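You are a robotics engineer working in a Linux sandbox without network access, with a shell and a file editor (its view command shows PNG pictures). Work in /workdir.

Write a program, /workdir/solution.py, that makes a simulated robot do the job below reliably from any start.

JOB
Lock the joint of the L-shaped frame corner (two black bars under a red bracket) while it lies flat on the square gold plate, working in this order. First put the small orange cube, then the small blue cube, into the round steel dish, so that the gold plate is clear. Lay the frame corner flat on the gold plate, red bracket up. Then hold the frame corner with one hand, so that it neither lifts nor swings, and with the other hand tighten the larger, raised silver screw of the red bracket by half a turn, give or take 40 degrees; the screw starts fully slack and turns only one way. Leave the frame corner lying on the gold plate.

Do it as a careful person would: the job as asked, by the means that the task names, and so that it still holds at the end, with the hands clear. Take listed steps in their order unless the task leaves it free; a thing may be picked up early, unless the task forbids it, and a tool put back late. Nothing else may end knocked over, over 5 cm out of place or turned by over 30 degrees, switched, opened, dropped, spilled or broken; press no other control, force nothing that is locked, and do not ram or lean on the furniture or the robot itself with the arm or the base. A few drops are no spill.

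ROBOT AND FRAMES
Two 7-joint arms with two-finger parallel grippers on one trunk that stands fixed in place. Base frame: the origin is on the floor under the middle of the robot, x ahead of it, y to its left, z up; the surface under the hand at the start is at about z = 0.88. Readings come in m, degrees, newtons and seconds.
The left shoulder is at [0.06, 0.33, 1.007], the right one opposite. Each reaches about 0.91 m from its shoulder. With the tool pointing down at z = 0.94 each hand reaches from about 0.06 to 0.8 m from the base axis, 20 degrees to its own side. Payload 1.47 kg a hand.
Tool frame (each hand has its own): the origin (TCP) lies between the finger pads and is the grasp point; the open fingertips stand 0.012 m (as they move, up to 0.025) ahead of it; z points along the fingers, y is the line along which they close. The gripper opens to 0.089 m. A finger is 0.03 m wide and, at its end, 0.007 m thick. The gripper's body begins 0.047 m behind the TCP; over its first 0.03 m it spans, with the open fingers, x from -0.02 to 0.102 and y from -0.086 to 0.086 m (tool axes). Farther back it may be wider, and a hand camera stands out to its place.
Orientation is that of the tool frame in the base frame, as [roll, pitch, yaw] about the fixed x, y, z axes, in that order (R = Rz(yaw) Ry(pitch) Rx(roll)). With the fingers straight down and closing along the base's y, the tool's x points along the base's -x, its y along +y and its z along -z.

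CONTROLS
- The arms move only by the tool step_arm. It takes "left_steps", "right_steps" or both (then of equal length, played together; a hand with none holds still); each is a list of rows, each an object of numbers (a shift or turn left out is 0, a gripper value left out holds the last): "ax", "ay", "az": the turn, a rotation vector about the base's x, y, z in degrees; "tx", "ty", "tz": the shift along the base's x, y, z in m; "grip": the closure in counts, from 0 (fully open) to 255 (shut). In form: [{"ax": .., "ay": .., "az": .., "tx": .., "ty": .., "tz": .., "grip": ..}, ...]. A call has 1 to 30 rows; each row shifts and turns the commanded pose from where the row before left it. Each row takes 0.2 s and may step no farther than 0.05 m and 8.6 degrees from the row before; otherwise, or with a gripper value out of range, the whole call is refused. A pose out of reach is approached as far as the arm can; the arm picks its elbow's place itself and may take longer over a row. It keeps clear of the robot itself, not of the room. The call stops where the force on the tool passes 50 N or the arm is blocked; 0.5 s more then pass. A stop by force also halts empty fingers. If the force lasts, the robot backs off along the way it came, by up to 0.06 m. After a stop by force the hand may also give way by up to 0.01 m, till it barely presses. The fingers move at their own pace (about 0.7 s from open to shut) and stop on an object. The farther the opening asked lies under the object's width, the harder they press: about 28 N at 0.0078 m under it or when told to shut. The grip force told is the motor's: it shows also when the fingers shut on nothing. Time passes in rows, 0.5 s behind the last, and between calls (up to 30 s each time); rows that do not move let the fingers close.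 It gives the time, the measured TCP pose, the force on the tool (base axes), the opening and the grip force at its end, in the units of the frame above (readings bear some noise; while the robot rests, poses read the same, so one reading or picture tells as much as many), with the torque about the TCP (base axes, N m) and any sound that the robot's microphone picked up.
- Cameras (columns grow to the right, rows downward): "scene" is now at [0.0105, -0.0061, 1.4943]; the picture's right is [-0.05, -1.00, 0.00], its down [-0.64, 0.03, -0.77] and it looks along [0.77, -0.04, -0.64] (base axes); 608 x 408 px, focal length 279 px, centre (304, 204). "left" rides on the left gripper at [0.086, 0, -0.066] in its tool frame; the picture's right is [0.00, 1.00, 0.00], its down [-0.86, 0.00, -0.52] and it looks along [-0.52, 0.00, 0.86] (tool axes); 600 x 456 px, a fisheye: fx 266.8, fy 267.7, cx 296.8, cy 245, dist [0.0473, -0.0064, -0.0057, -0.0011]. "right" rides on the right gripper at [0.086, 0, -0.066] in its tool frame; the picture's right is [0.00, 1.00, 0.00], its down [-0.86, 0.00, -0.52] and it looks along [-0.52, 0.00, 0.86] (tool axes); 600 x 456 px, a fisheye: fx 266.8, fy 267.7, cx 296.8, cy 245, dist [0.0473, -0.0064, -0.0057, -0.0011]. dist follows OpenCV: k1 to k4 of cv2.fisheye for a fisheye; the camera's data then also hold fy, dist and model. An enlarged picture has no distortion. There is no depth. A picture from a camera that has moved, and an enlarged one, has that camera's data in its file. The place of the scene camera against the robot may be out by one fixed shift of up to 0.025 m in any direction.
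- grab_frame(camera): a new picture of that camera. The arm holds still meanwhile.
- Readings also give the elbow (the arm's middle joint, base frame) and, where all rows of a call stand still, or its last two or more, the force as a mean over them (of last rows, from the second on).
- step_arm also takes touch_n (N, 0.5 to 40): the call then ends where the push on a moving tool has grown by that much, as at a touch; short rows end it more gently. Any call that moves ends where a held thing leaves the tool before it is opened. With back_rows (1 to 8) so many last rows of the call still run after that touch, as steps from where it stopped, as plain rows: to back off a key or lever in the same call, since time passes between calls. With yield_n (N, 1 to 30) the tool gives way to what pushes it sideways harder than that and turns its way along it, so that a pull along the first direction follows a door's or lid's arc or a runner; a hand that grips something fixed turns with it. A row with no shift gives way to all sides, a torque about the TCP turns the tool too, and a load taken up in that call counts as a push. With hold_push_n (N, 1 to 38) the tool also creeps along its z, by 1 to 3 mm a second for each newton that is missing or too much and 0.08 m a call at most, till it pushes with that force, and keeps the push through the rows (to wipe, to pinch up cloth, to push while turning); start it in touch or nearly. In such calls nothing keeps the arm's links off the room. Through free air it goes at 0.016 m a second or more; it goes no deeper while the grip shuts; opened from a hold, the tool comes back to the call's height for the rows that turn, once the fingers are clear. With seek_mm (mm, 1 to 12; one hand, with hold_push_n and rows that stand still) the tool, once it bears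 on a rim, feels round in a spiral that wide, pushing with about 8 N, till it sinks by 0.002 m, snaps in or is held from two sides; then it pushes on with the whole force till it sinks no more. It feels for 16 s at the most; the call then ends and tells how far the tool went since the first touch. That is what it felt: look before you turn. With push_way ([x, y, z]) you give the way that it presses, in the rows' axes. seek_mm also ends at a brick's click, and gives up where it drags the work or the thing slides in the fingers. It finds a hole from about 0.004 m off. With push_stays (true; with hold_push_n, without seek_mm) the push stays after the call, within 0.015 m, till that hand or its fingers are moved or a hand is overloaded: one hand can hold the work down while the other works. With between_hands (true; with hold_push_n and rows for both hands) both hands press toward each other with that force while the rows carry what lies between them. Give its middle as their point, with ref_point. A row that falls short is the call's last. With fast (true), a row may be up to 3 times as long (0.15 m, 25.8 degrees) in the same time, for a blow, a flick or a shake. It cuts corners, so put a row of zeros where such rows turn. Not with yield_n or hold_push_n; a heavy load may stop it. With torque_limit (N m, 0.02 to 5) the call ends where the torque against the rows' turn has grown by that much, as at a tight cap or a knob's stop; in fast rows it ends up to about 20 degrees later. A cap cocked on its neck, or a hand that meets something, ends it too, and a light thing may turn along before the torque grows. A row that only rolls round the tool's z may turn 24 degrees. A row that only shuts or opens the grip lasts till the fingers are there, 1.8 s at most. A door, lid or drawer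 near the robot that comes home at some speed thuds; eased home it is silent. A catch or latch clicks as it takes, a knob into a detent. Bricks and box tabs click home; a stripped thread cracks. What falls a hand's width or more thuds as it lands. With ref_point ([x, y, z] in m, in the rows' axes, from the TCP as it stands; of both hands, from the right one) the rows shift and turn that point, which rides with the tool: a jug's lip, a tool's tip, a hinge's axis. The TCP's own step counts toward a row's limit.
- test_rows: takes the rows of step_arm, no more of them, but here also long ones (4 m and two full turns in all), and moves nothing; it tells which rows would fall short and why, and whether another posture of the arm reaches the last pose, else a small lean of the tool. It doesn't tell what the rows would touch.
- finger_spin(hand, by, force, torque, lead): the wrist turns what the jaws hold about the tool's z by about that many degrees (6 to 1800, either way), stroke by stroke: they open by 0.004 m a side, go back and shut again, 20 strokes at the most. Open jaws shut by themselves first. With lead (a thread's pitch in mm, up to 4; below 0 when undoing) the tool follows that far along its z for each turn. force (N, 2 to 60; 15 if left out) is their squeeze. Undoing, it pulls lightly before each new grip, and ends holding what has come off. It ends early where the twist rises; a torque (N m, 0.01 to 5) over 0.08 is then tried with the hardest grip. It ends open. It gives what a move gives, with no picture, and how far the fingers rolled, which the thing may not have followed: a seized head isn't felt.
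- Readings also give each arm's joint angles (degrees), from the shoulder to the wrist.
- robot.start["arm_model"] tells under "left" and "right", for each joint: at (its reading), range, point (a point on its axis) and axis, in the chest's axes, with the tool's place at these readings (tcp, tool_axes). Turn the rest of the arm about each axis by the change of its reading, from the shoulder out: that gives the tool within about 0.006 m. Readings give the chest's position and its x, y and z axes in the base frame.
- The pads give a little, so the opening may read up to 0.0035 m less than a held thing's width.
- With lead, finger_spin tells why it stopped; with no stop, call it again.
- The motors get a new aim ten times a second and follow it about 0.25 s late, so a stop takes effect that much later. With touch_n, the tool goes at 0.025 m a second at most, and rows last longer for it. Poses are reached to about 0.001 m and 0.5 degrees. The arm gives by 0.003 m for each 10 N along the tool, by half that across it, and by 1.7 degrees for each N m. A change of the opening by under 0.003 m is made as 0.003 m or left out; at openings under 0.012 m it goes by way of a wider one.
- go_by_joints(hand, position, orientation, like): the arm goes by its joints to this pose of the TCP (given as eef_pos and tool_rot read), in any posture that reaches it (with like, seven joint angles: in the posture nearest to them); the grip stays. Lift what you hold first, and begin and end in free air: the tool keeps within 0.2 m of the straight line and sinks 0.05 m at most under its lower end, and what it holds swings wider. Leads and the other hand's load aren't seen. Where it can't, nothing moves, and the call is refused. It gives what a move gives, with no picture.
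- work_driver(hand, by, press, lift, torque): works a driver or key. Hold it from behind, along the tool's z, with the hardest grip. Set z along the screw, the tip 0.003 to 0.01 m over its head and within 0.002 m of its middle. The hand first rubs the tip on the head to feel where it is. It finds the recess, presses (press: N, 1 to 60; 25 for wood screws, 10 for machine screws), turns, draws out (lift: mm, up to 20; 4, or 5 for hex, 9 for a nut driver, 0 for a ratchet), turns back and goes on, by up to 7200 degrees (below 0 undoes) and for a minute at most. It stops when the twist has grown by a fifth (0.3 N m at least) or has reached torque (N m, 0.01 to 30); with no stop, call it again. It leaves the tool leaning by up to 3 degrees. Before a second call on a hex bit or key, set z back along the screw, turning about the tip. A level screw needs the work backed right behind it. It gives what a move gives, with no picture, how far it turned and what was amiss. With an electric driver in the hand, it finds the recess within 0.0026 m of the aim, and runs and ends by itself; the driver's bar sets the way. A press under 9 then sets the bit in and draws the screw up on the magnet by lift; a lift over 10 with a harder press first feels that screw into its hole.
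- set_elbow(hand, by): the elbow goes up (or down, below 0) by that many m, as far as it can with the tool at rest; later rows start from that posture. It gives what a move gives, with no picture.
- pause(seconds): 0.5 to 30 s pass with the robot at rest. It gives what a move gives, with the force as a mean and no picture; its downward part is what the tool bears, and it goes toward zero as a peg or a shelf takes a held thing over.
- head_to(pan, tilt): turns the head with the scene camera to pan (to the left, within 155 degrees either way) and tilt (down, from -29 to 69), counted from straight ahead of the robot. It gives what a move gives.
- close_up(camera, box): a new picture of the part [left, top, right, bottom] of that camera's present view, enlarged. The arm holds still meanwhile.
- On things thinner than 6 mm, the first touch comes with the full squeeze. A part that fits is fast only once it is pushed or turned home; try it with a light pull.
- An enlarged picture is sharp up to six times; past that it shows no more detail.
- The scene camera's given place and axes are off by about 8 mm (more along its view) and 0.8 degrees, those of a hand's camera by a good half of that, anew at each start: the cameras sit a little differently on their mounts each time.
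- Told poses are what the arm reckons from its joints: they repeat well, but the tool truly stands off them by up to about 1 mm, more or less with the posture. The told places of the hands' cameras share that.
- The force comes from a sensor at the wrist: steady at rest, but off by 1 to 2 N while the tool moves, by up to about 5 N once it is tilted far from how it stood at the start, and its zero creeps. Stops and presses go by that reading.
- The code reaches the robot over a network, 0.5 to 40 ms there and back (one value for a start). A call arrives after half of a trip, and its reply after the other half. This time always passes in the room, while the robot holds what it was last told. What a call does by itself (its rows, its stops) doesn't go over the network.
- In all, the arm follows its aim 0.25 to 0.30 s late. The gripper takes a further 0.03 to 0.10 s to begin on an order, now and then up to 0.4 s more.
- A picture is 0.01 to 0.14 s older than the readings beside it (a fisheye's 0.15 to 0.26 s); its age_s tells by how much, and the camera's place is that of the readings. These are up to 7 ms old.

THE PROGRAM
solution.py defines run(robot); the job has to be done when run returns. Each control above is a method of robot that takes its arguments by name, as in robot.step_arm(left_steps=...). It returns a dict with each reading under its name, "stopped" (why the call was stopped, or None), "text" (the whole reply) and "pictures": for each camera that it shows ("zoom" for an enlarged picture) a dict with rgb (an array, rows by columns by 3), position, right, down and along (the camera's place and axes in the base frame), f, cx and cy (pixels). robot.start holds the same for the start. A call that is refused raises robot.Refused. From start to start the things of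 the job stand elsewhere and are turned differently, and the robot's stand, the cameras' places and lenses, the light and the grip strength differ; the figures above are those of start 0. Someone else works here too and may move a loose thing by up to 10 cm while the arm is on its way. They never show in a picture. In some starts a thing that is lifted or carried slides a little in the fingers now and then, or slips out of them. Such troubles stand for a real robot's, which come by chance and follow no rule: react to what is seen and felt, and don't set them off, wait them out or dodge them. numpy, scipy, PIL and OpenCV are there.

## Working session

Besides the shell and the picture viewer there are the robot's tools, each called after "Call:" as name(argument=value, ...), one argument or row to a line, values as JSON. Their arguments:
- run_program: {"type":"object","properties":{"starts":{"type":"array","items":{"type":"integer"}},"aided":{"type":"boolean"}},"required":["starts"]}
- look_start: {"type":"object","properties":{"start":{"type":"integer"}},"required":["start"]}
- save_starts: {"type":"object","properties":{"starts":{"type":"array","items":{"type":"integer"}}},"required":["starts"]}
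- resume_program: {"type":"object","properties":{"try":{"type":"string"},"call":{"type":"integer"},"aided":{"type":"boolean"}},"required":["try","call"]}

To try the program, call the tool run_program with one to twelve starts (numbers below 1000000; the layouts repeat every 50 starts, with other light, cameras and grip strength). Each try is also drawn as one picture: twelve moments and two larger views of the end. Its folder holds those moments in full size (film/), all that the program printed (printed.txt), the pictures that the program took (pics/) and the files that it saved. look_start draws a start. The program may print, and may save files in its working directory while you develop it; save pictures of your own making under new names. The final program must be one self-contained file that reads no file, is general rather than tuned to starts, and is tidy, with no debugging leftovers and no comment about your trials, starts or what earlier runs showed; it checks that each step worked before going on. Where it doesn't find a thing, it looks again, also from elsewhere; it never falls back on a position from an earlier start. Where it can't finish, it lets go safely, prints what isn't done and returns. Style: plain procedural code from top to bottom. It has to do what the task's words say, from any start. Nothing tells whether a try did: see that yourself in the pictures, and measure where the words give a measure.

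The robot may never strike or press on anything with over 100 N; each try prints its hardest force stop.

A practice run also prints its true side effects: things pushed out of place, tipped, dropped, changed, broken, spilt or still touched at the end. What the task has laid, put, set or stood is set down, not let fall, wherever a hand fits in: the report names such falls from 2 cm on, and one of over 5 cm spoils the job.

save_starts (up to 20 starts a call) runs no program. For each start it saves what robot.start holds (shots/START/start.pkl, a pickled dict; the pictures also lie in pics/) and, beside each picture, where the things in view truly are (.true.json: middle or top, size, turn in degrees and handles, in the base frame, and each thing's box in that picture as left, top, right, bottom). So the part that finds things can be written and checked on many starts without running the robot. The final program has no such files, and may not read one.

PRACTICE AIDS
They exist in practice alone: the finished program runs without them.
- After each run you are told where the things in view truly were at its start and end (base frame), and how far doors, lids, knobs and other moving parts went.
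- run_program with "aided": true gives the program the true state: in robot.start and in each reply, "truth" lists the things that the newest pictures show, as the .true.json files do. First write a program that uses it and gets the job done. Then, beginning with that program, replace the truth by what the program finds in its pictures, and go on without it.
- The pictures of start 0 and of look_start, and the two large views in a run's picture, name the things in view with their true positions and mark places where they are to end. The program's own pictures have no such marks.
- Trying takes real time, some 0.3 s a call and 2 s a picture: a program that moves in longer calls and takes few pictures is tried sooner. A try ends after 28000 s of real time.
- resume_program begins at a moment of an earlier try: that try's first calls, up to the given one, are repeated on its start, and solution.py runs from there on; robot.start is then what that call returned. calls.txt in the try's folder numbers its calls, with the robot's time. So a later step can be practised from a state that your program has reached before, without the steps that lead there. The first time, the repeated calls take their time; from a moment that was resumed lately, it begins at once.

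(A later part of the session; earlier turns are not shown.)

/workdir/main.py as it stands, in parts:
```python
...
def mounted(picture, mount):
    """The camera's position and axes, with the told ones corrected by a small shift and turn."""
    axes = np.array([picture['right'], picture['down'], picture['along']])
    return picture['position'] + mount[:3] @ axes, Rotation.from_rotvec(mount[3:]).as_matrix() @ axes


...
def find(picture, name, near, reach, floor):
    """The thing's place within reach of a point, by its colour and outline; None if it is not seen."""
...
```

```bash
cd /workdir && sed -n 330,640p main.py
```

```text
def play(rig, hand, rows, **options):
    rig.now.update(rig.robot.step_arm(**{hand + '_steps': rows}, **options))


def move(rig, hand, position=None, heading=None, lean=None, width=None, step=0.035, **guard):
    """Go straight to a pose; what is left out stays. False if the hand is stopped or falls short."""
    start = pose(rig, hand)
    shift = np.zeros(3) if position is None else position - start.position
    goal = np.array([start.heading if heading is None else heading, start.lean if lean is None else lean, 0])
    turn = goal - (start.heading, start.lean, start.cant)
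    count = 1 + int(max(np.linalg.norm(shift) / step, np.linalg.norm(turn) / 7))
    rotations = [tool_rotation(*(goal - share * turn)) for share in np.linspace(1, 0, count + 1)]
    twists = [(new * old.inv()).as_rotvec(degrees=True) for old, new in zip(rotations, rotations[1:])]
    rows = [dict(zip(('tx', 'ty', 'tz', 'ax', 'ay', 'az'), np.r_[shift / count, twist].tolist())) for twist in twists]
    if width is not None:
        rows[0]['grip'] = closure(width)
    for first in range(0, count, 30):
        play(rig, hand, rows[first:first + 30], **guard)
        if rig.now['stopped'] or 'out of reach' in rig.now['text']:
            return False
    return np.linalg.norm(pose(rig, hand).position - start.position - shift) < 0.005


def rise(rig, hand):
    position = pose(rig, hand).position
    if position[2] < TRAVEL_Z - 0.005:
        move(rig, hand, at_height(position, TRAVEL_Z), step=0.02)


def travel(rig, hand, position, heading, lean):
    """Go to a pose with open fingers, staying above everything on the bench."""
    rise(rig, hand)
    return move(rig, hand, at_height(position, max(position[2], TRAVEL_Z)), heading, lean, FULL_OPEN)


def park(rig, hand):
    position = np.array([0.28, 0.4 * SIDE[hand], 1.15])
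    if distance(pose(rig, hand).position, position) > 0.01:
        travel(rig, hand, position, 0, 0)


def feel_down(rig, hand, position, step=0.003):
    """Go down slowly. False if something is touched on the way."""
    return move(rig, hand, position, step=step, touch_n=TOUCH_FORCE)


def set_fingers(rig, hand, width):
    play(rig, hand, [{'grip': closure(width)}])


def opening(rig, hand):
    return rig.now[hand + '_gripper_width']


def holds(rig, hand, size, margin=0.0035):
    return rig.now[hand + '_grasp_force'] > 8 and abs(opening(rig, hand) - size) < margin


def may_hold(rig, hand):
    """Whether something may be between the fingers, however loosely."""
    return 0.004 < opening(rig, hand) < WIDEST_HOLD


def let_go(rig, hand):
    if opening(rig, hand) < WIDEST_HOLD:
        set_fingers(rig, hand, opening(rig, hand) + 0.014)
    rise(rig, hand)


# ---------------------------------------------------------------- looking

def survey(rig, cameras):
    """Find the things not yet known, with one camera after the other from high up."""
    for camera in cameras:
        for hand in SIDE:
            park(rig, hand)
        if camera in SIDE:
            travel(rig, camera, np.array([0.42, 0.08 * SIDE[camera], 1.2]), -160 * SIDE[camera], 0)
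        picture = take_picture(rig, camera)
        for name in SHAPES:
            place = None if name in rig.at else find(picture, name, WORK_MIDDLE, WORK_REACH, TABLE)
            if place is not None:
                rig.at[name] = place
        if len(rig.at) == len(SHAPES):
            return
    raise Stuck('cannot see the ' + ' or the '.join(name for name in SHAPES if name not in rig.at))


def see(rig, picture, name):
    """Update a thing's place from a picture. False if it is not seen near where it was."""
    place = find(picture, name, rig.at[name], 0.15, floor_under(rig, name))
    if place is not None:
        rig.at[name] = place
    return place is not None


def top_point(rig, name):
    outline, height = SHAPES[name][:2]
    return at_height(placed(outline.mean(axis=0), rig.at[name]), floor_under(rig, name) + height)


def look(rig, hand, name, heading, lean, view):
    """A picture from the hand's camera, taken with the thing at this point of the tool's frame."""
    travel(rig, hand, top_point(rig, name) - tool_rotation(heading, lean).apply(view), heading, lean)
    return take_picture(rig, hand)


def locate(rig, hand, name):
    """Find a thing from right above it. Where it is not seen, look from other sides, then survey anew."""
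    for side in (0, 50, 100, None, 0, 50, 100):
        if side is None:
            del rig.at[name]
            survey(rig, (hand, OTHER[hand], 'scene'))
            continue
        park(rig, OTHER[hand])
        for _ in range(3):
            expected = top_point(rig, name)
            # The plate glares unless it is seen from the robot's side.
            heading = (-180 * SIDE[hand] if name == PLATE else outward(hand, expected)) + side * SIDE[hand]
            lean = easy_lean(hand, expected, heading, (0, -20, 15))
            if not see(rig, look(rig, hand, name, heading, lean, FAR_VIEW), name):
                break
            if distance(expected, top_point(rig, name)) < 0.05:
                return
    raise Stuck('cannot find the ' + name)


def agreeing_mount(mount, sightings):
    """The camera mount that brings sightings of one point together, that point, and the worst miss."""
    def hits(trial):
        points = []
        for picture, point in sightings:
            eye, axes = mounted(picture, trial)
            ray = picture['axes'] @ (point - picture['eye']) @ axes
            points.append(eye[:2] + ray[:2] * (point[2] - eye[2]) / ray[2])
        return np.array(points)

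    def misses(trial):
        points = hits(trial)
        return (points - points.mean(axis=0)).ravel()

    fitted = least_squares(lambda m: np.r_[misses(m) / 0.0005, (m - mount) / MOUNT_SPREAD], mount, x_scale=0.001).x
    return fitted, hits(fitted).mean(axis=0), np.abs(misses(fitted)).max()


def gauge_camera(rig, hand):
    """Find how the hand's camera really sits, from views of the orange cube from several sides."""
    views = [(0, (0.03, 0, 0.2)), (-90, NEAR_VIEW), (90, NEAR_VIEW), (90, (0.09, 0, 0.1))]
    for _ in range(3):
        locate(rig, hand, ORANGE)
        sightings = []
        for side, view in views:
            heading = outward(hand, rig.at[ORANGE]) + side * SIDE[hand]
            picture = look(rig, hand, ORANGE, heading, 0, view)
            if see(rig, picture, ORANGE):
                sightings.append((picture, top_point(rig, ORANGE)))
        if len(sightings) == len(views):
            mount, _, miss = agreeing_mount(np.zeros(6), sightings)
            if miss < 0.002:
                rig.mount[hand] = mount
                return
    raise Stuck(f'the views from the {hand} hand do not agree')


def find_things(rig):
    rig.robot.head_to(pan=0, tilt=50)
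    survey(rig, ('scene', 'left', 'right'))
    for hand in SIDE:
        gauge_camera(rig, hand)


# ---------------------------------------------------------------- handling

def grip_size(name):
    return BAR_SIDE if name == FRAME else CUBE_SIDE


def take_hold(rig, hand, name, spot, heading, lean):
    """Look closely, go down and shut the fingers on a spot of the thing. True if they hold it."""
    expected = placed(spot, rig.at[name])
    if not see(rig, look(rig, hand, name, heading, min(lean, 0), NEAR_VIEW), name):
        return False
    point = placed(spot, rig.at[name])
    if distance(point, expected) > 0.01:
        return False
    heading += wrap(rig.at[name][2] - heading, 90)
    position = pinch_position(point, floor_under(rig, name), heading, lean)
    above = at_height(position, TRAVEL_Z)
    if move(rig, hand, above, heading, lean, grip_size(name) + 0.025) and feel_down(rig, hand, position):
        set_fingers(rig, hand, 0)
        if holds(rig, hand, grip_size(name)):
            return True
    let_go(rig, hand)
    return False


def carry(rig, hand, name, point, floor, heading):
    """Bring the held spot over a point, the thing's underside at this height. True if it is still held there."""
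    old = pose(rig, hand)
    arrived = move(rig, hand, pinch_position(point, floor, heading, old.lean), heading, step=0.02)
    new = pose(rig, hand)
    shifted = [*new.position[:2], new.heading - old.heading]
    rig.at[name] = np.array([*placed(rig.at[name][:2] - old.position[:2], shifted), rig.at[name][2] + shifted[2]])
    return arrived and holds(rig, hand, grip_size(name))


def lower(rig, hand):
    """Lower what the hand holds until it stands on something; gives the height of that."""
    start = pose(rig, hand)
    on_table = pinch_position(start.position, TABLE, start.heading, start.lean)[2]
    if may_hold(rig, hand):
        feel_down(rig, hand, at_height(start.position, on_table - 0.008), 0.002)
    return TABLE + pose(rig, hand).position[2] - on_table


# ---------------------------------------------------------------- the cubes

def cube_heading(rig, hand, name):
    """A heading square to the cube that keeps both fingers clear of its neighbours."""
    place, ahead = rig.at[name], outward(hand, rig.at[name])
    corners = np.vstack([placed(polygon, rig.at[other]) for other in SHAPES if other not in (name, PLATE)
                         for polygon in (SHAPES[other][0], *SHAPES[other][4])])

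    def room(heading):
        fingers = placed([(0, 0.028), (0, -0.028)], [*place[:2], heading])
        return min(0.035, np.linalg.norm(corners[:, None] - fingers, axis=-1).min())

    nearest = wrap(place[2] - ahead, 90)
    return max((ahead + nearest, ahead + nearest - np.copysign(90, nearest)), key=room)


def draw_off_dish(rig, hand, name):
    """Reach in under the dish's rim for a cube that lies by its wall, and draw it out into the open."""
    point = rig.at[name][:2]
    inward, ahead = bearing(rig.at[DISH][:2] - point), outward(hand, point)
    heading, lean = ahead + np.clip(wrap(inward - ahead), -120, 120), -25
    position = pinch_position(point, TABLE, heading, lean)
    if not move(rig, hand, position - tool_rotation(heading, lean).apply([0, 0, 0.1]), heading, lean, 0.05):
        return
    if feel_down(rig, hand, position):
        set_fingers(rig, hand, 0)
    move(rig, hand, pose(rig, hand).position + at_height(-0.045 * unit(inward), 0.002), step=0.005, touch_n=10)
    let_go(rig, hand)


def lift_cube(rig, hand, name, height):
    return carry(rig, hand, name, rig.at[name], height, pose(rig, hand).heading)


def set_in_dish(rig, hand, name):
    """Take the held cube over the dish, look, and stand it on a free spot. False if that fails."""
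    other, lean = BLUE if name == ORANGE else ORANGE, pose(rig, hand).lean
    # Each attempt goes higher, in case the cube has slid down in the fingers and meets the rim.
    for height in (CUBE_CARRY, CUBE_CARRY + 0.01, CUBE_CARRY + 0.02):
        expected, heading = rig.at[DISH][:2], outward(hand, rig.at[DISH])
        if not (lift_cube(rig, hand, name, height)
                and carry(rig, hand, name, expected - 0.04 * unit(heading), height, heading)):
            return False
        picture = take_picture(rig, hand)
        if not see(rig, picture, DISH):
            return False
        centre = rig.at[DISH][:2]
        if distance(centre, expected) > 0.02:
            continue
        see(rig, picture, other)
        spots = [centre + out * unit(heading + side) for out in (0.025, 0.034) for side in (0, 180, 90, -90)]
        spot = max(spots, key=lambda s: min(0.045, distance(s, rig.at[other])) - strain(hand, s, heading, lean))
        if not carry(rig, hand, name, spot, height, heading):
            return False
        if lower(rig, hand) < TABLE + DISH_FLOOR + 0.012:
            return True
    return False


def carry_to_dish(rig, hand, name):
    """Pick the cube up and stand it in the dish; failing that, set it down where it came from."""
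    ahead = outward(hand, rig.at[DISH])
    lean = easy_lean(hand, rig.at[DISH][:2] + 0.03 * unit(ahead), ahead, (-20, -30, -40))
    if not take_hold(rig, hand, name, (0, 0), cube_heading(rig, hand, name), lean):
        return
    source, heading = rig.at[name][:2], pose(rig, hand).heading
    if not set_in_dish(rig, hand, name):
        if may_hold(rig, hand) and lift_cube(rig, hand, name, CUBE_CARRY + 0.02):
            carry(rig, hand, name, source, CUBE_CARRY + 0.02, heading)
        lower(rig, hand)
    let_go(rig, hand)


def put_in_dish(rig, name):
    """Move the cube until it is seen in the dish."""
    for attempt in range(TRIES + 1):
        hand = nearer_hand(rig.at[DISH])
        locate(rig, hand, DISH)
        locate(rig, hand, name)
        if in_dish(rig, rig.at[name]):
            return
        if attempt == TRIES:
            raise Stuck(f'the {name} is not in the dish')
        if distance(rig.at[name], rig.at[DISH]) < DISH_RADIUS + 0.035:
            draw_off_dish(rig, hand, name)
        else:
            carry_to_dish(rig, hand, name)


# ---------------------------------------------------------------- the frame corner

def goal_place(rig):
    """The frame corner's place in the middle of the plate, with its long bar toward the robot."""
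    yaw = 180 + np.clip(wrap(rig.at[PLATE][2], 90), -10, 10)
```

```bash
cd /workdir && sed -n 640,1000p main.py
```

```text
    yaw = 180 + np.clip(wrap(rig.at[PLATE][2], 90), -10, 10)
    return np.array([*(rig.at[PLATE][:2] - placed(FRAME_MIDDLE, [0, 0, yaw])), yaw])


def carry_to_plate(rig, hand):
    """Carry the held frame corner low over the bench and round the dish, and turn it where it has room."""
    goal, heading = goal_place(rig), pose(rig, hand).heading
    source, target = placed(CARRY_SPOT, rig.at[FRAME]), placed(CARRY_SPOT, goal)
    ahead = outward(hand, target)
    last_heading = ahead + wrap(heading + goal[2] - rig.at[FRAME][2] - ahead)
    way = [(source, heading)]
    for share in (1 / 3, 2 / 3, 1):
        from_dish = source + share * (target - source) - rig.at[DISH][:2]
        from_dish *= max(1, (DISH_RADIUS + FRAME_SWEEP) / np.hypot(*from_dish))
        way.append((rig.at[DISH][:2] + from_dish, heading))
    way += [(way[-1][0], last_heading), (target, last_heading)]
    for point, heading in way:
        if not carry(rig, hand, FRAME, point, FRAME_CARRY, heading):
            return


def lay_frame(rig, most_shift=0.008, most_turn=8):
    """Move the frame corner until it is seen this near its place on the plate."""
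    for attempt in range(TRIES + 1):
        locate(rig, HOLDER, PLATE)
        hand = nearer_hand(middle(FRAME, rig.at[FRAME]))
        locate(rig, hand, FRAME)
        place = rig.at[FRAME]
        if (distance(middle(FRAME, place), rig.at[PLATE]) <= most_shift
                and abs(wrap(place[2] - goal_place(rig)[2])) <= most_turn):
            return
        if attempt == TRIES:
            raise Stuck('the frame corner does not lie in the middle of the plate')
        point = placed(CARRY_SPOT, place)
        ahead = outward(hand, point)
        heading = ahead + wrap(place[2] + 180 - ahead)
        if abs(heading - ahead) > 125:
            heading = ahead + wrap(place[2] - ahead)
        # Each attempt prefers another lean, in case something stands in the hand's way.
        lean = easy_lean(hand, point, heading, np.roll((-15, -30, 0), -attempt))
        if take_hold(rig, hand, FRAME, CARRY_SPOT, heading, lean):
            carry_to_plate(rig, hand)
            lower(rig, hand)
            let_go(rig, hand)


# ---------------------------------------------------------------- the screw

def look_at_screw(rig, near, reach):
    """An enlarged picture of what lies between the turning hand's fingertips, and the screw's place in it."""
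    lens = rig.robot.start['pictures'][TURNER]
    column, row = int(lens['cx']), int(lens['cy'] + 0.21 * lens['f'])
    picture = take_picture(rig, TURNER, [column - 50, row - 50, column + 50, row + 50])
    return picture, find_screw(picture, near, reach)


def read_screw(rig):
    """Add to the count what the hexagon has turned since it was last seen. Gives its yaw, or None."""
    screw = look_at_screw(rig, pose(rig, TURNER).position, 0.004)[1]
    if screw is None:
        return None
    hexagon = screw[2] - rig.at[FRAME][2]
    if rig.hexagon is not None:
        rig.turned += rig.swept / 2 + wrap(rig.hexagon - hexagon - rig.swept / 2, 60)
    rig.hexagon, rig.swept = hexagon, 0
    return screw[2]


def reach_screw(rig):
    """Put the open fingertips on both sides of the screw's head, just over the bracket. Gives that position, or None."""
    expected, hover = placed(SCREW_SPOT, rig.at[FRAME]), SCREW_TOP + FINGER_REACH + 0.008
    if not (travel(rig, TURNER, at_height(expected + ASIDE, TRAVEL_Z), 0, 0)
            and move(rig, TURNER, at_height(expected, TRAVEL_Z), width=0.03)
            and feel_down(rig, TURNER, at_height(expected, hover))):
        return None
    sightings = []
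    for heading in (-40, 40, 0):
        move(rig, TURNER, heading=heading)
        picture, screw = look_at_screw(rig, expected, 0.008)
        if screw is None:
            return None
        sightings.append((picture, at_height(screw, SCREW_TOP)))
    mount, centre, miss = agreeing_mount(rig.mount[TURNER], sightings)
    if miss > 0.001:
        return None
    rig.mount[TURNER] = mount
    on_bracket = TABLE + PLATE_THICK + BRACKET_TOP + FINGER_REACH
    move(rig, TURNER, at_height(centre, hover), width=SCREW_OPENING)
    feel_down(rig, TURNER, at_height(centre, on_bracket - 0.007), 0.001)
    touched = pose(rig, TURNER).position[2]
    station = at_height(centre, touched + 0.0009)
    return station if abs(touched - on_bracket) < 0.003 and move(rig, TURNER, station) else None


def tight(rig, margin):
    return rig.turned > HALF_TURN - margin


def roll(rig, **push):
    """Roll the turning hand clockwise by less than the hexagon's 60 degrees, so that the count is sure."""
    rows = [{'az': -ROLL_STEP}] * (1 if tight(rig, 30) else 2)
    play(rig, TURNER, rows, **push)
    rig.swept = ROLL_STEP * len(rows)


def pinch_stroke(rig, station, yaw):
    """Turn the head between the fingers, beginning with them nearly parallel to the hexagon's sides."""
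    heading = ROLL_STEP + wrap(yaw - GRIP_SKEW - ROLL_STEP, 60)
    if not move(rig, TURNER, (pose(rig, TURNER).position + station) / 2, heading, 0):
        return False
    set_fingers(rig, TURNER, 0)
    ready = holds(rig, TURNER, 2 * SCREW_RADIUS, 0.0015) and holds(rig, HOLDER, BAR_SIDE)
    if ready:
        roll(rig)
    set_fingers(rig, TURNER, SCREW_OPENING)
    return ready


def press_stroke(rig, station):
    """Turn the head under the shut fingertips, which can bear on it harder than they can pinch it."""
    above = station + (0, 0, 0.008)
    if not (move(rig, TURNER, above) and move(rig, TURNER, above, ROLL_STEP, 0, width=0)):
        return False
    play(rig, TURNER, [{}] * 12, hold_push_n=PRESS_FORCE, yield_n=1)
    ready = 0.002 < pose(rig, TURNER).position[2] - station[2] < 0.007 and holds(rig, HOLDER, BAR_SIDE)
    if ready:
        roll(rig, hold_push_n=PRESS_FORCE)
    play(rig, TURNER, [{'tz': 0.01}] * 4)
    return move(rig, TURNER, above, width=SCREW_OPENING) and ready


def turn_screw(rig, station):
    """Turn stroke by stroke and read off what each has gained. Once the smooth head slips in the pinch, press."""
    slips, before = False, -np.inf
    for _ in range(MOST_STROKES):
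        yaw = read_screw(rig)
        if yaw is None or tight(rig, 10):
            return
        slips, before = slips or rig.turned - before < LEAST_GAIN, rig.turned
        if not (press_stroke(rig, station) if slips else pinch_stroke(rig, station, yaw)):
            return


def tighten_screw(rig):
    """Hold the long bar with one hand and turn with the other, until the hexagon has gone half round."""
    for _ in range(TRIES):
        park(rig, TURNER)
        heading = HOLD_HEADING + wrap(rig.at[FRAME][2] - HOLD_HEADING)
        if take_hold(rig, HOLDER, FRAME, HOLD_SPOT, heading, HOLD_LEAN):
            move(rig, HOLDER, pose(rig, HOLDER).position - (0, 0, 0.001))
            station = reach_screw(rig)
            if station is not None:
                turn_screw(rig, station)
            let_go(rig, TURNER)
            move(rig, TURNER, at_height(rig.at[FRAME][:2] + ASIDE, TRAVEL_Z), 0)
            park(rig, TURNER)
            let_go(rig, HOLDER)
        if tight(rig, 20):
            return
        lay_frame(rig)
    raise Stuck(f'the screw has turned by {rig.turned:.0f} degrees only')


# ---------------------------------------------------------------- the job

def check_result(rig):
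    """Look at everything once more, and put right what has left its place."""
    lay_frame(rig, most_shift=0.02, most_turn=180)
    put_in_dish(rig, ORANGE)
    put_in_dish(rig, BLUE)


def run(robot):
    # now: the latest readings; at: where each thing was last seen; mount: each hand camera's correction;
    # hexagon: its last yaw against the frame; swept: the hand's roll since then; turned: the screw's turn.
    rig = SimpleNamespace(robot=robot, now=dict(robot.start), at={}, mount={}, hexagon=None, swept=0, turned=0)
    to_do = ['orange cube into the dish', 'blue cube into the dish', 'frame corner onto the plate',
             'half a turn of the screw', 'last check']
    try:
        find_things(rig)
        put_in_dish(rig, ORANGE)
        to_do.pop(0)
        put_in_dish(rig, BLUE)
        to_do.pop(0)
        lay_frame(rig)
        to_do.pop(0)
        tighten_screw(rig)
        to_do.pop(0)
        check_result(rig)
        print(f'Done: the screw is tightened by {rig.turned:.0f} degrees.')
    except (Stuck, robot.Refused) as trouble:
        print(f'Stopped: {trouble}. Not done:', '; '.join(to_do))
    for hand in (TURNER, HOLDER):
        lower(rig, hand)
        let_go(rig, hand)
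        park(rig, hand)
```

```bash
cd /workdir && python3 - <<'E'
s=open('main.py').read()
s=s.replace('''"""Put the open fingertips on both sides of the screw's head, just over the bracket. Gives that position, or None."""''','''"""Put the open fingertips beside the screw's head, just over the bracket. Gives that position, or None."""''')
open('main.py','w').write(s)
E
awk 'length>120' main.py; python3 -m pyflakes main.py 2>/dev/null; cp main.py solution.py; python3 -c "import solution"; grep -n "open(\|truth\|debug" solution.py
```

```text
(no output)
```

Call:
run_program(
  starts=[203,208,214],
)

```text
start 203: the program ran to its end; ended at 340 s after 222 calls; force stops 0; side effects: none; picture: runs/042_start203/film.png
truly, at the start (base frame, m): orange test cube middle [0.52, 0.02, 0.891], turned -90.0 degrees; steel parts dish middle [0.642, -0.064, 0.901], turned 93.0 degrees; blue test cube middle [0.48, 0.08, 0.891], turned -90.0 degrees; frame corner middle [0.503, -0.205, 0.889], turned 89.0 degrees; gold build plate top [0.5, 0.05, 0.881], turned -90.0 degrees; gold build plate middle [0.5, 0.05, 0.881], turned -90.0 degrees; spares case latch middle [0.656, -0.28, 0.965], slid to 0.0 (shut 0.0, open 0.026); spares case lid middle [0.716, -0.323, 0.977], turned to -0.0 degrees (shut 0.0, open 96.0)
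truly, at the end (base frame, m): orange test cube middle [0.665, -0.053, 0.904], turned -65.0 degrees; steel parts dish middle [0.642, -0.064, 0.901], turned 93.0 degrees; blue test cube middle [0.621, -0.073, 0.904], turned -65.0 degrees; frame corner middle [0.5, 0.05, 0.891], turned 180.0 degrees; gold build plate top [0.5, 0.05, 0.881], turned -90.0 degrees; frame corner screw middle [0.522, 0.081, 0.903], turned to 183.4 degrees (shut 0.0, open 1440.0); glass wash jar middle [0.64, 0.47, 0.925], turned -90.0 degrees; spares case latch middle [0.656, -0.28, 0.965], slid to 0.0 (shut 0.0, open 0.026)
truly, parts that move: spares case latch slides from 0 (shut) to 26 (open) mm: 0 at the start, 0 to 0 on the way, 0 at the end; spares case lid turns from 0 (shut) to 96 (open) degrees: -0 at the start, -0 to -0 on the way, -0 at the end; frame corner screw turns from 0 (shut) to 1440 (open) degrees: 0 at the start, 0 to 183.4 on the way, 183.4 at the end; side camera turns from -40 (shut) to 40 (open) degrees: -0 at the start, -0 to -0 on the way, -0 at the end; filament dryer dial turns from 0 (shut) to 180 (open) degrees: 0 at the start, 0 to 0 on the way, 0 at the end; printer door turns from 0 (shut) to 100 (open) degrees: 57.1 at the start, 57.1 to 57.1 on the way, 57.1 at the end; printer menu dial turns from 0 (shut) to 240 (open) degrees: 0 at the start, 0 to 0 on the way, 0 at the end
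Done: the screw is tightened by 184 degrees.

start 208: the program ran to its end; ended at 395 s after 242 calls; force stops 0; side effects: none; picture: runs/042_start208/film.png
truly, at the start (base frame, m): orange test cube middle [0.42, 0.02, 0.891], turned -90.0 degrees; steel parts dish middle [0.572, 0.07, 0.901], turned 169.0 degrees; blue test cube middle [0.38, 0.08, 0.891], turned -90.0 degrees; frame corner middle [0.294, -0.251, 0.889], turned 105.0 degrees; gold build plate top [0.4, 0.05, 0.881], turned -90.0 degrees; frame corner screw middle [0.33, -0.264, 0.902], turned to 0.0 degrees (shut 0.0, open 1440.0); spares case latch middle [0.556, -0.28, 0.965], slid to 0.0 (shut 0.0, open 0.026); gold build plate middle [0.4, 0.05, 0.881], turned -90.0 degrees; spares case lid middle [0.616, -0.323, 0.977], turned to -0.0 degrees (shut 0.0, open 96.0); spares case middle [0.614, -0.321, 0.924], turned -125.0 degrees
truly, at the end (base frame, m): orange test cube middle [0.595, 0.059, 0.904], turned -117.0 degrees; steel parts dish middle [0.572, 0.07, 0.901], turned 169.0 degrees; blue test cube middle [0.548, 0.089, 0.904], turned -100.0 degrees; frame corner middle [0.402, 0.05, 0.891], turned 180.0 degrees; gold build plate top [0.4, 0.05, 0.881], turned -90.0 degrees; frame corner screw middle [0.424, 0.081, 0.903], turned to 181.8 degrees (shut 0.0, open 1440.0); spares case latch middle [0.556, -0.28, 0.965], slid to 0.0 (shut 0.0, open 0.026); glass wash jar middle [0.54, 0.47, 0.925], turned -90.0 degrees; spares case lid middle [0.616, -0.323, 0.977], turned to -0.0 degrees (shut 0.0, open 96.0); spares case middle [0.614, -0.321, 0.924], turned -125.0 degrees; wire brush middle [0.54, 0.69, 0.9], turned -87.0 degrees
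truly, parts that move: frame corner screw turns from 0 (shut) to 1440 (open) degrees: 0 at the start, 0 to 181.8 on the way, 181.8 at the end; spares case latch slides from 0 (shut) to 26 (open) mm: 0 at the start, 0 to 0 on the way, 0 at the end; spares case lid turns from 0 (shut) to 96 (open) degrees: -0 at the start, -0 to -0 on the way, -0 at the end; filament dryer dial turns from 0 (shut) to 180 (open) degrees: 0 at the start, 0 to 0 on the way, 0 at the end
Done: the screw is tightened by 181 degrees.

start 214: the program ran to its end; ended at 266 s after 169 calls; force stops 0; side effects: none; picture: runs/042_start214/film.png
truly, at the start (base frame, m): orange test cube middle [0.47, 0.02, 0.891], turned -90.0 degrees; steel parts dish middle [0.65, 0.156, 0.901], turned -157.0 degrees; blue test cube middle [0.43, 0.08, 0.891], turned -90.0 degrees; frame corner middle [0.611, -0.058, 0.889], turned -13.0 degrees; gold build plate top [0.45, 0.05, 0.881], turned -90.0 degrees; spares case latch middle [0.606, -0.28, 0.965], slid to 0.0 (shut 0.0, open 0.026); gold build plate middle [0.45, 0.05, 0.881], turned -90.0 degrees; spares case lid middle [0.666, -0.323, 0.977], turned to -0.0 degrees (shut 0.0, open 96.0); spares case middle [0.664, -0.321, 0.924], turned -125.0 degrees; glass wash jar middle [0.59, 0.47, 0.925], turned -90.0 degrees
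truly, at the end (base frame, m): orange test cube middle [0.459, 0.073, 0.891], turned -89.0 degrees; steel parts dish middle [0.65, 0.156, 0.901], turned -157.0 degrees; blue test cube middle [0.43, 0.079, 0.891], turned -90.0 degrees; frame corner middle [0.611, -0.058, 0.889], turned -13.0 degrees; gold build plate top [0.45, 0.05, 0.881], turned -90.0 degrees; frame corner screw middle [0.583, -0.083, 0.902], turned to 0.0 degrees (shut 0.0, open 1440.0); spares case latch middle [0.606, -0.28, 0.965], slid to 0.0 (shut 0.0, open 0.026); glass wash jar middle [0.59, 0.47, 0.925], turned -90.0 degrees; spares case lid middle [0.666, -0.323, 0.977], turned to -0.0 degrees (shut 0.0, open 96.0)
truly, parts that move: spares case latch slides from 0 (shut) to 26 (open) mm: 0 at the start, 0 to 0 on the way, 0 at the end; spares case lid turns from 0 (shut) to 96 (open) degrees: -0 at the start, -0 to -0 on the way, -0 at the end; frame corner screw turns from 0 (shut) to 1440 (open) degrees: 0 at the start, 0 to 0 on the way, 0 at the end; filament dryer dial turns from 0 (shut) to 180 (open) degrees: 0 at the start, 0 to 0 on the way, 0 at the end; filament dryer lid turns from 0 (shut) to 105 (open) degrees: -0 at the start, -0 to -0 on the way, -0 at the end
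Stopped: the orange cube is not in the dish. Not done: orange cube into the dish; blue cube into the dish; frame corner onto the plate; half a turn of the screw; last check
```

```bash
cd /workdir && ls runs/042_start214 runs/042_start214/pics | head -100; cut -c1-230 runs/042_start214/calls.txt | sed -n 1,175p
```

```text
runs/042_start214:
calls.txt
film
film.png
pics
printed.txt
solution.py

runs/042_start214/pics:
000_left.json
000_left.png
000_right.json
000_right.png
000_scene.json
000_scene.png
007_scene.json
007_scene.png
011_left.json
011_left.png
014_left.json
014_left.png
018_left.json
018_left.png
022_left.json
022_left.png
025_left.json
025_left.png
030_right.json
030_right.png
034_right.json
034_right.png
038_right.json
038_right.png
042_right.json
042_right.png
045_right.json
045_right.png
050_left.json
050_left.png
054_left.json
054_left.png
057_left.json
057_left.png
068_left.json
068_left.png
071_left.json
071_left.png
075_left.json
075_left.png
078_left.json
078_left.png
086_left.json
086_left.png
090_left.json
090_left.png
093_left.json
093_left.png
100_left.json
100_left.png
104_left.json
104_left.png
107_left.json
107_left.png
114_left.json
114_left.png
118_left.json
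118_left.png
121_left.json
121_left.png
128_left.json
128_left.png
131_left.json
131_left.png
135_left.json
135_left.png
142_left.json
142_left.png
145_left.json
145_left.png
149_left.json
149_left.png
156_left.json
156_left.png
159_left.json
159_left.png
162_left.json
162_left.png
169_left.json
169_left.png
172_left.json
172_left.png
176_left.json
176_left.png
182_left.json
182_left.png
186_left.json
186_left.png
189_left.json
189_left.png
196_left.json
1 1.2 s head_to
2 6.9 s step_arm
3 12.7 s step_arm
4 13.7 s pause
5 13.7 s grab_frame
6 18.6 s step_arm
7 19.6 s pause
8 19.6 s grab_frame
9 21.5 s step_arm
10 22.5 s pause
11 22.5 s grab_frame
12 25.8 s step_arm
13 26.8 s pause
14 26.8 s grab_frame
15 32.6 s step_arm
16 33.6 s pause
17 33.6 s grab_frame
18 34.9 s step_arm
19 35.9 s pause
20 35.9 s grab_frame
21 39.5 s step_arm
22 42.7 s step_arm
23 43.7 s pause
24 43.7 s grab_frame
25 44.7 s step_arm
26 45.7 s pause
27 45.7 s grab_frame
28 49.0 s step_arm
29 50.0 s pause
30 50.0 s grab_frame
31 55.8 s step_arm
32 56.8 s pause
33 56.8 s grab_frame
34 58.3 s step_arm
35 59.3 s pause
36 59.3 s grab_frame
37 63.2 s step_arm
38 66.4 s step_arm
39 67.4 s pause
40 67.4 s grab_frame
41 69.6 s step_arm
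42 70.6 s pause
43 70.6 s grab_frame
44 73.1 s step_arm
45 74.1 s pause
46 74.1 s grab_frame
47 75.1 s step_arm
48 81.8 s step_arm
49 82.9 s step_arm
50 83.9 s step_arm
51 85.4 s step_arm
52 88.4 s step_arm
53 89.4 s pause
54 89.4 s grab_frame
55 91.4 s step_arm
56 92.4 s pause
57 92.4 s grab_frame
58 93.4 s step_arm
59 94.4 s pause
60 94.4 s grab_frame
61 96.9 s step_arm
62 97.9 s pause
63 97.9 s grab_frame
64 99.3 s step_arm
65 105.1 s step_arm
66 106.5 s step_arm
67 109.2 s step_arm
68 110.2 s pause
69 110.2 s grab_frame
70 112.1 s step_arm
71 113.1 s pause
72 113.1 s grab_frame
73 115.6 s step_arm
74 116.6 s pause
75 116.6 s grab_frame
76 118.0 s step_arm
77 123.9 s step_arm
78 125.2 s step_arm
79 128.0 s step_arm
80 129.0 s pause
81 129.0 s grab_frame
82 130.8 s step_arm
83 131.8 s pause
84 131.8 s grab_frame
85 134.2 s step_arm
86 135.2 s pause
87 135.2 s grab_frame
88 136.6 s step_arm
89 142.6 s step_arm
90 143.9 s step_arm
91 147.0 s step_arm
92 148.0 s pause
93 148.0 s grab_frame
94 149.9 s step_arm
95 150.9 s pause
96 150.9 s grab_frame
97 153.4 s step_arm
98 154.4 s pause
99 154.4 s grab_frame
100 155.2 s step_arm
101 160.9 s step_arm
102 162.3 s step_arm
103 165.0 s step_arm
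104 166.0 s pause
105 166.0 s grab_frame
106 168.0 s step_arm
107 169.0 s pause
108 169.0 s grab_frame
109 171.4 s step_arm
110 172.4 s pause
111 172.4 s grab_frame
112 173.8 s step_arm
113 179.7 s step_arm
114 181.1 s step_arm
115 183.8 s step_arm
116 184.8 s pause
117 184.8 s grab_frame
118 186.8 s step_arm
119 187.8 s pause
120 187.8 s grab_frame
121 190.2 s step_arm
122 191.2 s pause
123 191.2 s grab_frame
124 192.6 s step_arm
125 198.5 s step_arm
126 199.9 s step_arm
127 203.0 s step_arm
128 204.0 s pause
129 204.0 s grab_frame
130 206.0 s step_arm
131 207.0 s pause
132 207.0 s grab_frame
133 209.4 s step_arm
134 210.4 s pause
135 210.4 s grab_frame
136 211.8 s step_arm
137 217.7 s step_arm
138 219.0 s step_arm
139 221.8 s step_arm
140 222.8 s pause
141 222.8 s grab_frame
142 224.6 s step_arm
143 225.7 s pause
144 225.7 s grab_frame
145 228.3 s step_arm
146 229.3 s pause
147 229.3 s grab_frame
148 230.1 s step_arm
149 235.9 s step_arm
150 237.3 s step_arm
151 240.0 s step_arm
152 241.0 s pause
153 241.0 s grab_frame
154 243.0 s step_arm
155 244.0 s pause
156 244.0 s grab_frame
157 246.4 s step_arm
158 247.4 s pause
159 247.4 s grab_frame
160 248.8 s step_arm
161 254.7 s step_arm
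162 256.1 s step_arm
163 258.8 s step_arm
164 259.8 s pause
165 259.8 s grab_frame
166 261.8 s step_arm
167 262.8 s pause
168 262.8 s grab_frame
169 265.8 s step_arm
```

View /workdir/runs/042_start214/film.png

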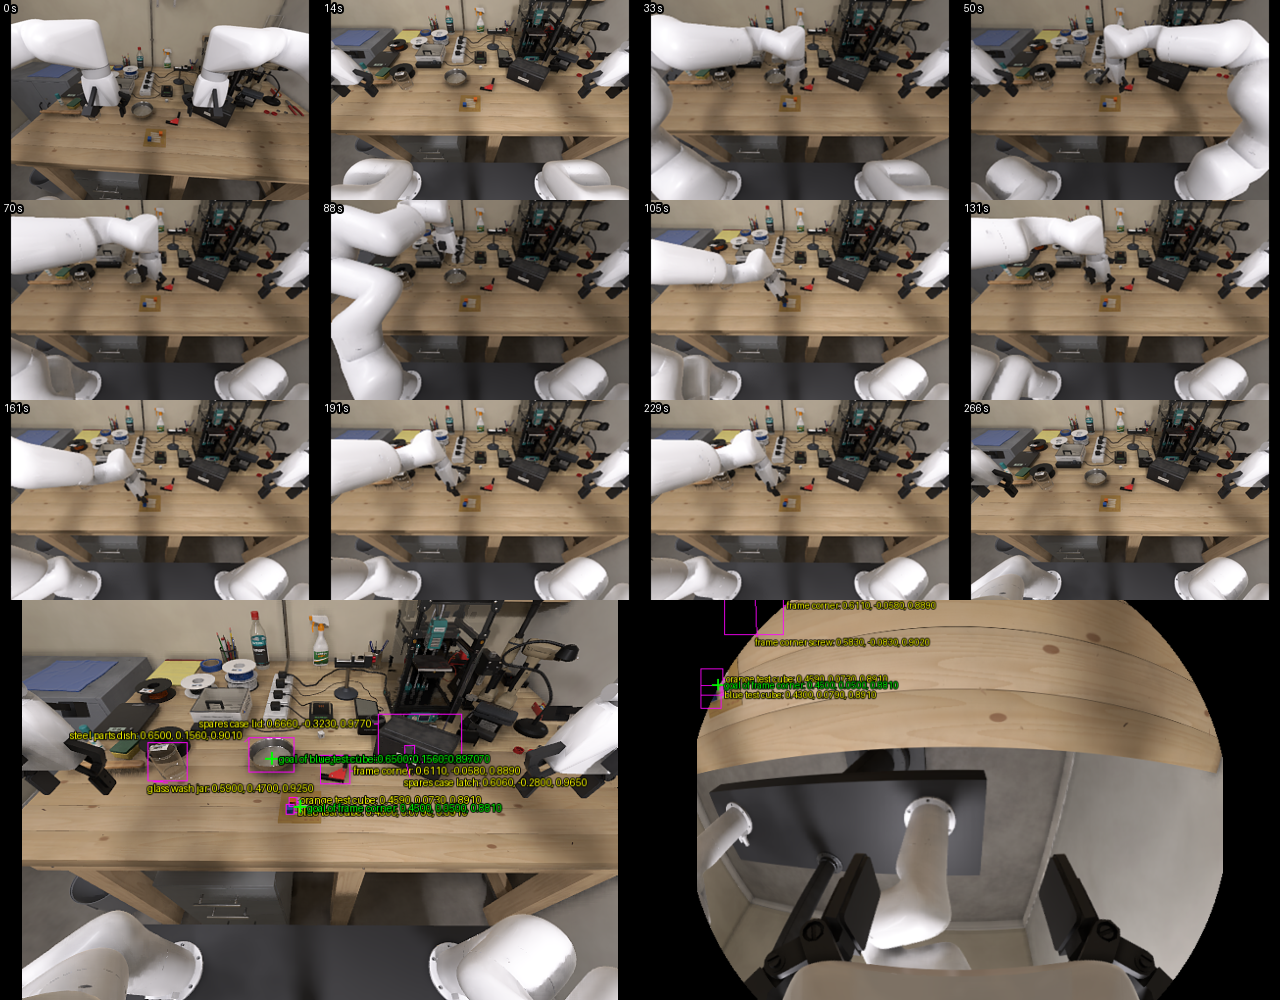

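```bash
cd /workdir && cat dev.sh; cat harness.py; python3 - <<'E'
from PIL import Image
import glob
fs=sorted(glob.glob('runs/042_start214/pics/*_left.png'))
print(len(fs))
sel=['057','075','078','093']
ims=[Image.open(f'runs/042_start214/pics/{s}_left.png') for s in sel]
W,H=ims[0].size
o=Image.new('RGB',(2*W,2*H))
for i,im in enumerate(ims): o.paste(im,((i%2)*W,(i//2)*H))
o.save('v214.png')
E
```

```text
#!/bin/bash
# development build: main.py with the harness's hooks
python3 - "$@" <<'PY'
import sys
s=open('main.py').read()
s=s.replace("    return place if guesses[0][0] > 0.3","    find.last = guesses[0][0], quality, place\n    return place if guesses[0][0] > 0.3")
s=s.replace("    return place if quality > 0.8","    find_screw.last = match.max(), quality, quality - fit(place + (0, 0, 30)), place\n    return place if quality > 0.8")
open('solution.py','w').write(s+open('harness.py').read()+''.join(open(f).read() for f in sys.argv[1:]))
PY


# ======== development harness (not part of the final program)
import pickle as _pk
np.set_printoptions(precision=4, suppress=True, linewidth=200)
_N = {ORANGE: 'orange test cube', BLUE: 'blue test cube', DISH: 'steel parts dish', PLATE: 'gold build plate', FRAME: 'frame corner'}
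_S = SimpleNamespace(call=0, truth={}, pic=None, rec=[], seen={})


class _Proxy:
    def __init__(self, robot):
        self._r = robot
        self.start = robot.start
        self.Refused = robot.Refused

    def __getattr__(self, name):
        def call(**kw):
            _S.call += 1
            r = getattr(self._r, name)(**kw)
            if r.get('pictures'):
                _S.pic = '%03d_%s' % (_S.call, list(r['pictures'])[0])
                _S.truth = {t['name']: t for t in r.get('truth', []) if 'centre' in t}
            if r.get('stopped') and 'as much as was asked' not in r['stopped']:
                print(_S.call, '!! STOP', r['stopped'][:160])
            for line in r['text'].split('\n'):
                if 'out of reach' in line or 'sound' in line or 'heard' in line:
                    print(_S.call, '!!', line[:200])
            return r
        return call


def _wrap(name, after):
    inner = globals()[name]
    def outer(*a, **k):
        out = inner(*a, **k)
        after(out, *a, **k)
        return out
    globals()[name] = outer
    return outer


_find, _find_screw = find, find_screw


def _after_find(out, picture, name, near, reach, floor):
    m, c, pl = find.last
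    t = _S.truth.get(_N[name]); e = ''
    if t:
        e = 'err %s yaw %.1f' % (np.round((middle(name, pl) - t['centre'][:2]) * 1000, 1), 0 if name == DISH else wrap(pl[2] - t['yaw'], 360 if name == FRAME else 90))
        if t.get('tilt'): e += ' TILT %s' % t['tilt']
    print(' ', _S.pic, name, 'OK ' if out is not None else 'NONE', 'm %.2f c %.2f' % (m, c), np.round(middle(name, pl), 4), '%.1f' % pl[2], e)
    _S.rec.append(dict(pic=_S.pic, name=name, near=np.array(near), reach=reach, floor=floor, eye=picture['eye'], axes=picture['axes'], truth=t, out=out))


def _after_screw(out, picture, near, reach):
    m, q, d, pl = find_screw.last
    t = _S.truth.get('frame corner screw'); e = ''
    if t: e = 'err %s true %.1f' % (np.round((pl[:2] - t['centre'][:2]) * 1000, 1), t['now'])
    print(' ', _S.pic, 'screw', 'OK ' if out is not None else 'NONE', 'm %.2f q %.2f d %.2f' % (m, q, d), np.round(pl, 4), e, 'turned %.1f' % _S.rig.turned)
    _S.rec.append(dict(pic=_S.pic, name='screw', near=np.array(near), reach=reach, eye=picture['eye'], axes=picture['axes'], truth=t, out=out))


def _brief(tag):
    def after(out, rig, hand, *a, **k):
        n = rig.now
        print(_S.call, tag, hand, [x for x in a if isinstance(x, str)], '->', out, n[hand + '_eef_pos'], 'h %.0f l %.0f' % (pose(rig, hand).heading, pose(rig, hand).lean), 'w', n[hand + '_gripper_width'], n[hand + '_grasp_force'], 'F', n[hand + '_wrist_force'], 'T', n[hand + '_torque'], 'elb %.2f' % n[hand + '_elbow'][2])
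    return after


def _after_aim(out, rig, hand): _S.rig = rig
def _after_carry(out, rig, hand, *a):
    if not out: _brief('!! carry')(out, rig, hand, *a)
def _after_fingers(out, rig, hand, width):
    if width in (0, SCREW_OPENING) and hand == TURNER and may_hold(rig, HOLDER):
        n = rig.now
        print(_S.call, 'fingers', n[hand + '_eef_pos'], n[hand + '_gripper_width'], n[hand + '_grasp_force'], 'F', n[hand + '_wrist_force'], 'holder', n['left_gripper_width'], n['left_wrist_force'], n['left_torque'])


_wrap('find', _after_find); _wrap('find_screw', _after_screw); _wrap('pose', _after_aim)
_wrap('agreeing_mount', lambda out, *a: print('  mount', np.round(out[0] * 1000, 1), out[1], 'miss %.2f' % (out[2] * 1000)))
_wrap('reach_screw', lambda out, rig: print(_S.call, 'station', out, rig.now['right_eef_pos']))
_wrap('take_hold', _brief('take_hold')); _wrap('lower', _brief('lower')); _wrap('carry', _after_carry); _wrap('set_fingers', _after_fingers)
_wrap('draw_off_dish', _brief('!! draw_off')); _wrap('press_stroke', lambda out, rig, st: print(_S.call, 'press', out, rig.now['right_eef_pos']))
_run = run


def run(robot):
    import contextlib, io
    log = io.StringIO()
    try:
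        with contextlib.redirect_stdout(log):
            _run(_Proxy(robot))
    finally:
        open('log.txt', 'w').write(log.getvalue())
        print('\n'.join(l[:130] for l in log.getvalue().split('\n') if l.startswith(('Done', 'Stopped')) or ('!!' in l and 'carry' not in l)))
        _pk.dump(_S.rec, open('rec.pkl', 'wb'))
39
```

View /workdir/v214.png

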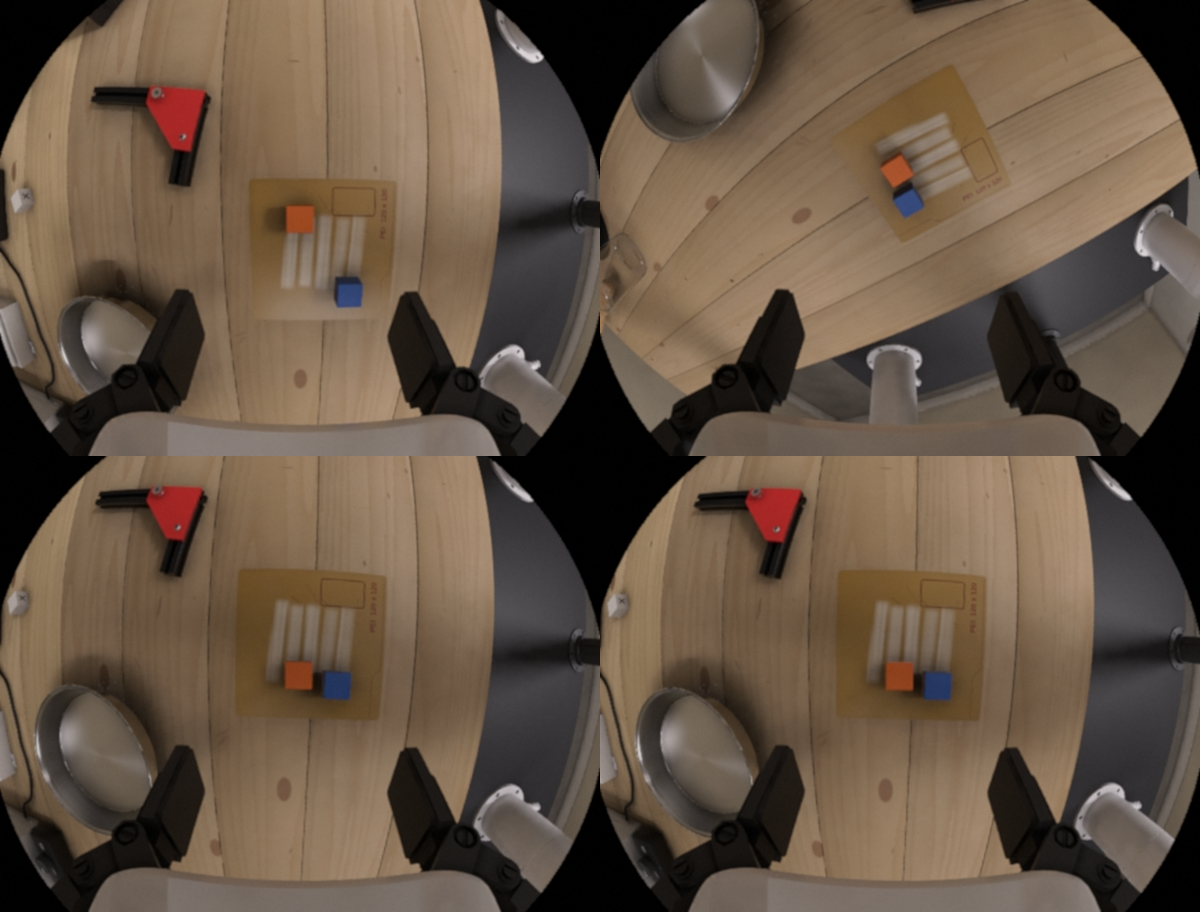

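```bash
cd /workdir && python3 - <<'E'
import json, numpy as np
from PIL import Image
import main as m
def load(p):
    d=json.load(open(p+'.json')); pic={k:(np.array(v) if isinstance(v,list) else v) for k,v in d.items()}
    pic['rgb']=np.array(Image.open(p+'.png').convert('RGB'))
    pic['eye'],pic['axes']=m.mounted(pic,np.zeros(6)); return pic
print(json.load(open('runs/042_start214/pics/007_scene.json')).keys())
pic=load('runs/042_start214/pics/007_scene')
for n in m.SHAPES: print(n, m.find(pic,n,m.WORK_MIDDLE,m.WORK_REACH,m.TABLE))
E
```

```text
dict_keys(['position', 'right', 'down', 'along', 'f', 'cx', 'cy', 'age_s'])
orange cube [4.94733778e-01 2.95456766e-02 8.99175677e+01]
blue cube [0.45464809 0.0914205  0.19933283]
steel dish [0.67774235 0.16806386 4.57587926]
gold plate [ 0.47167221  0.06105274 -0.0315895 ]
frame corner [ 5.68155880e-01 -7.48269012e-02  3.47767198e+02]
```

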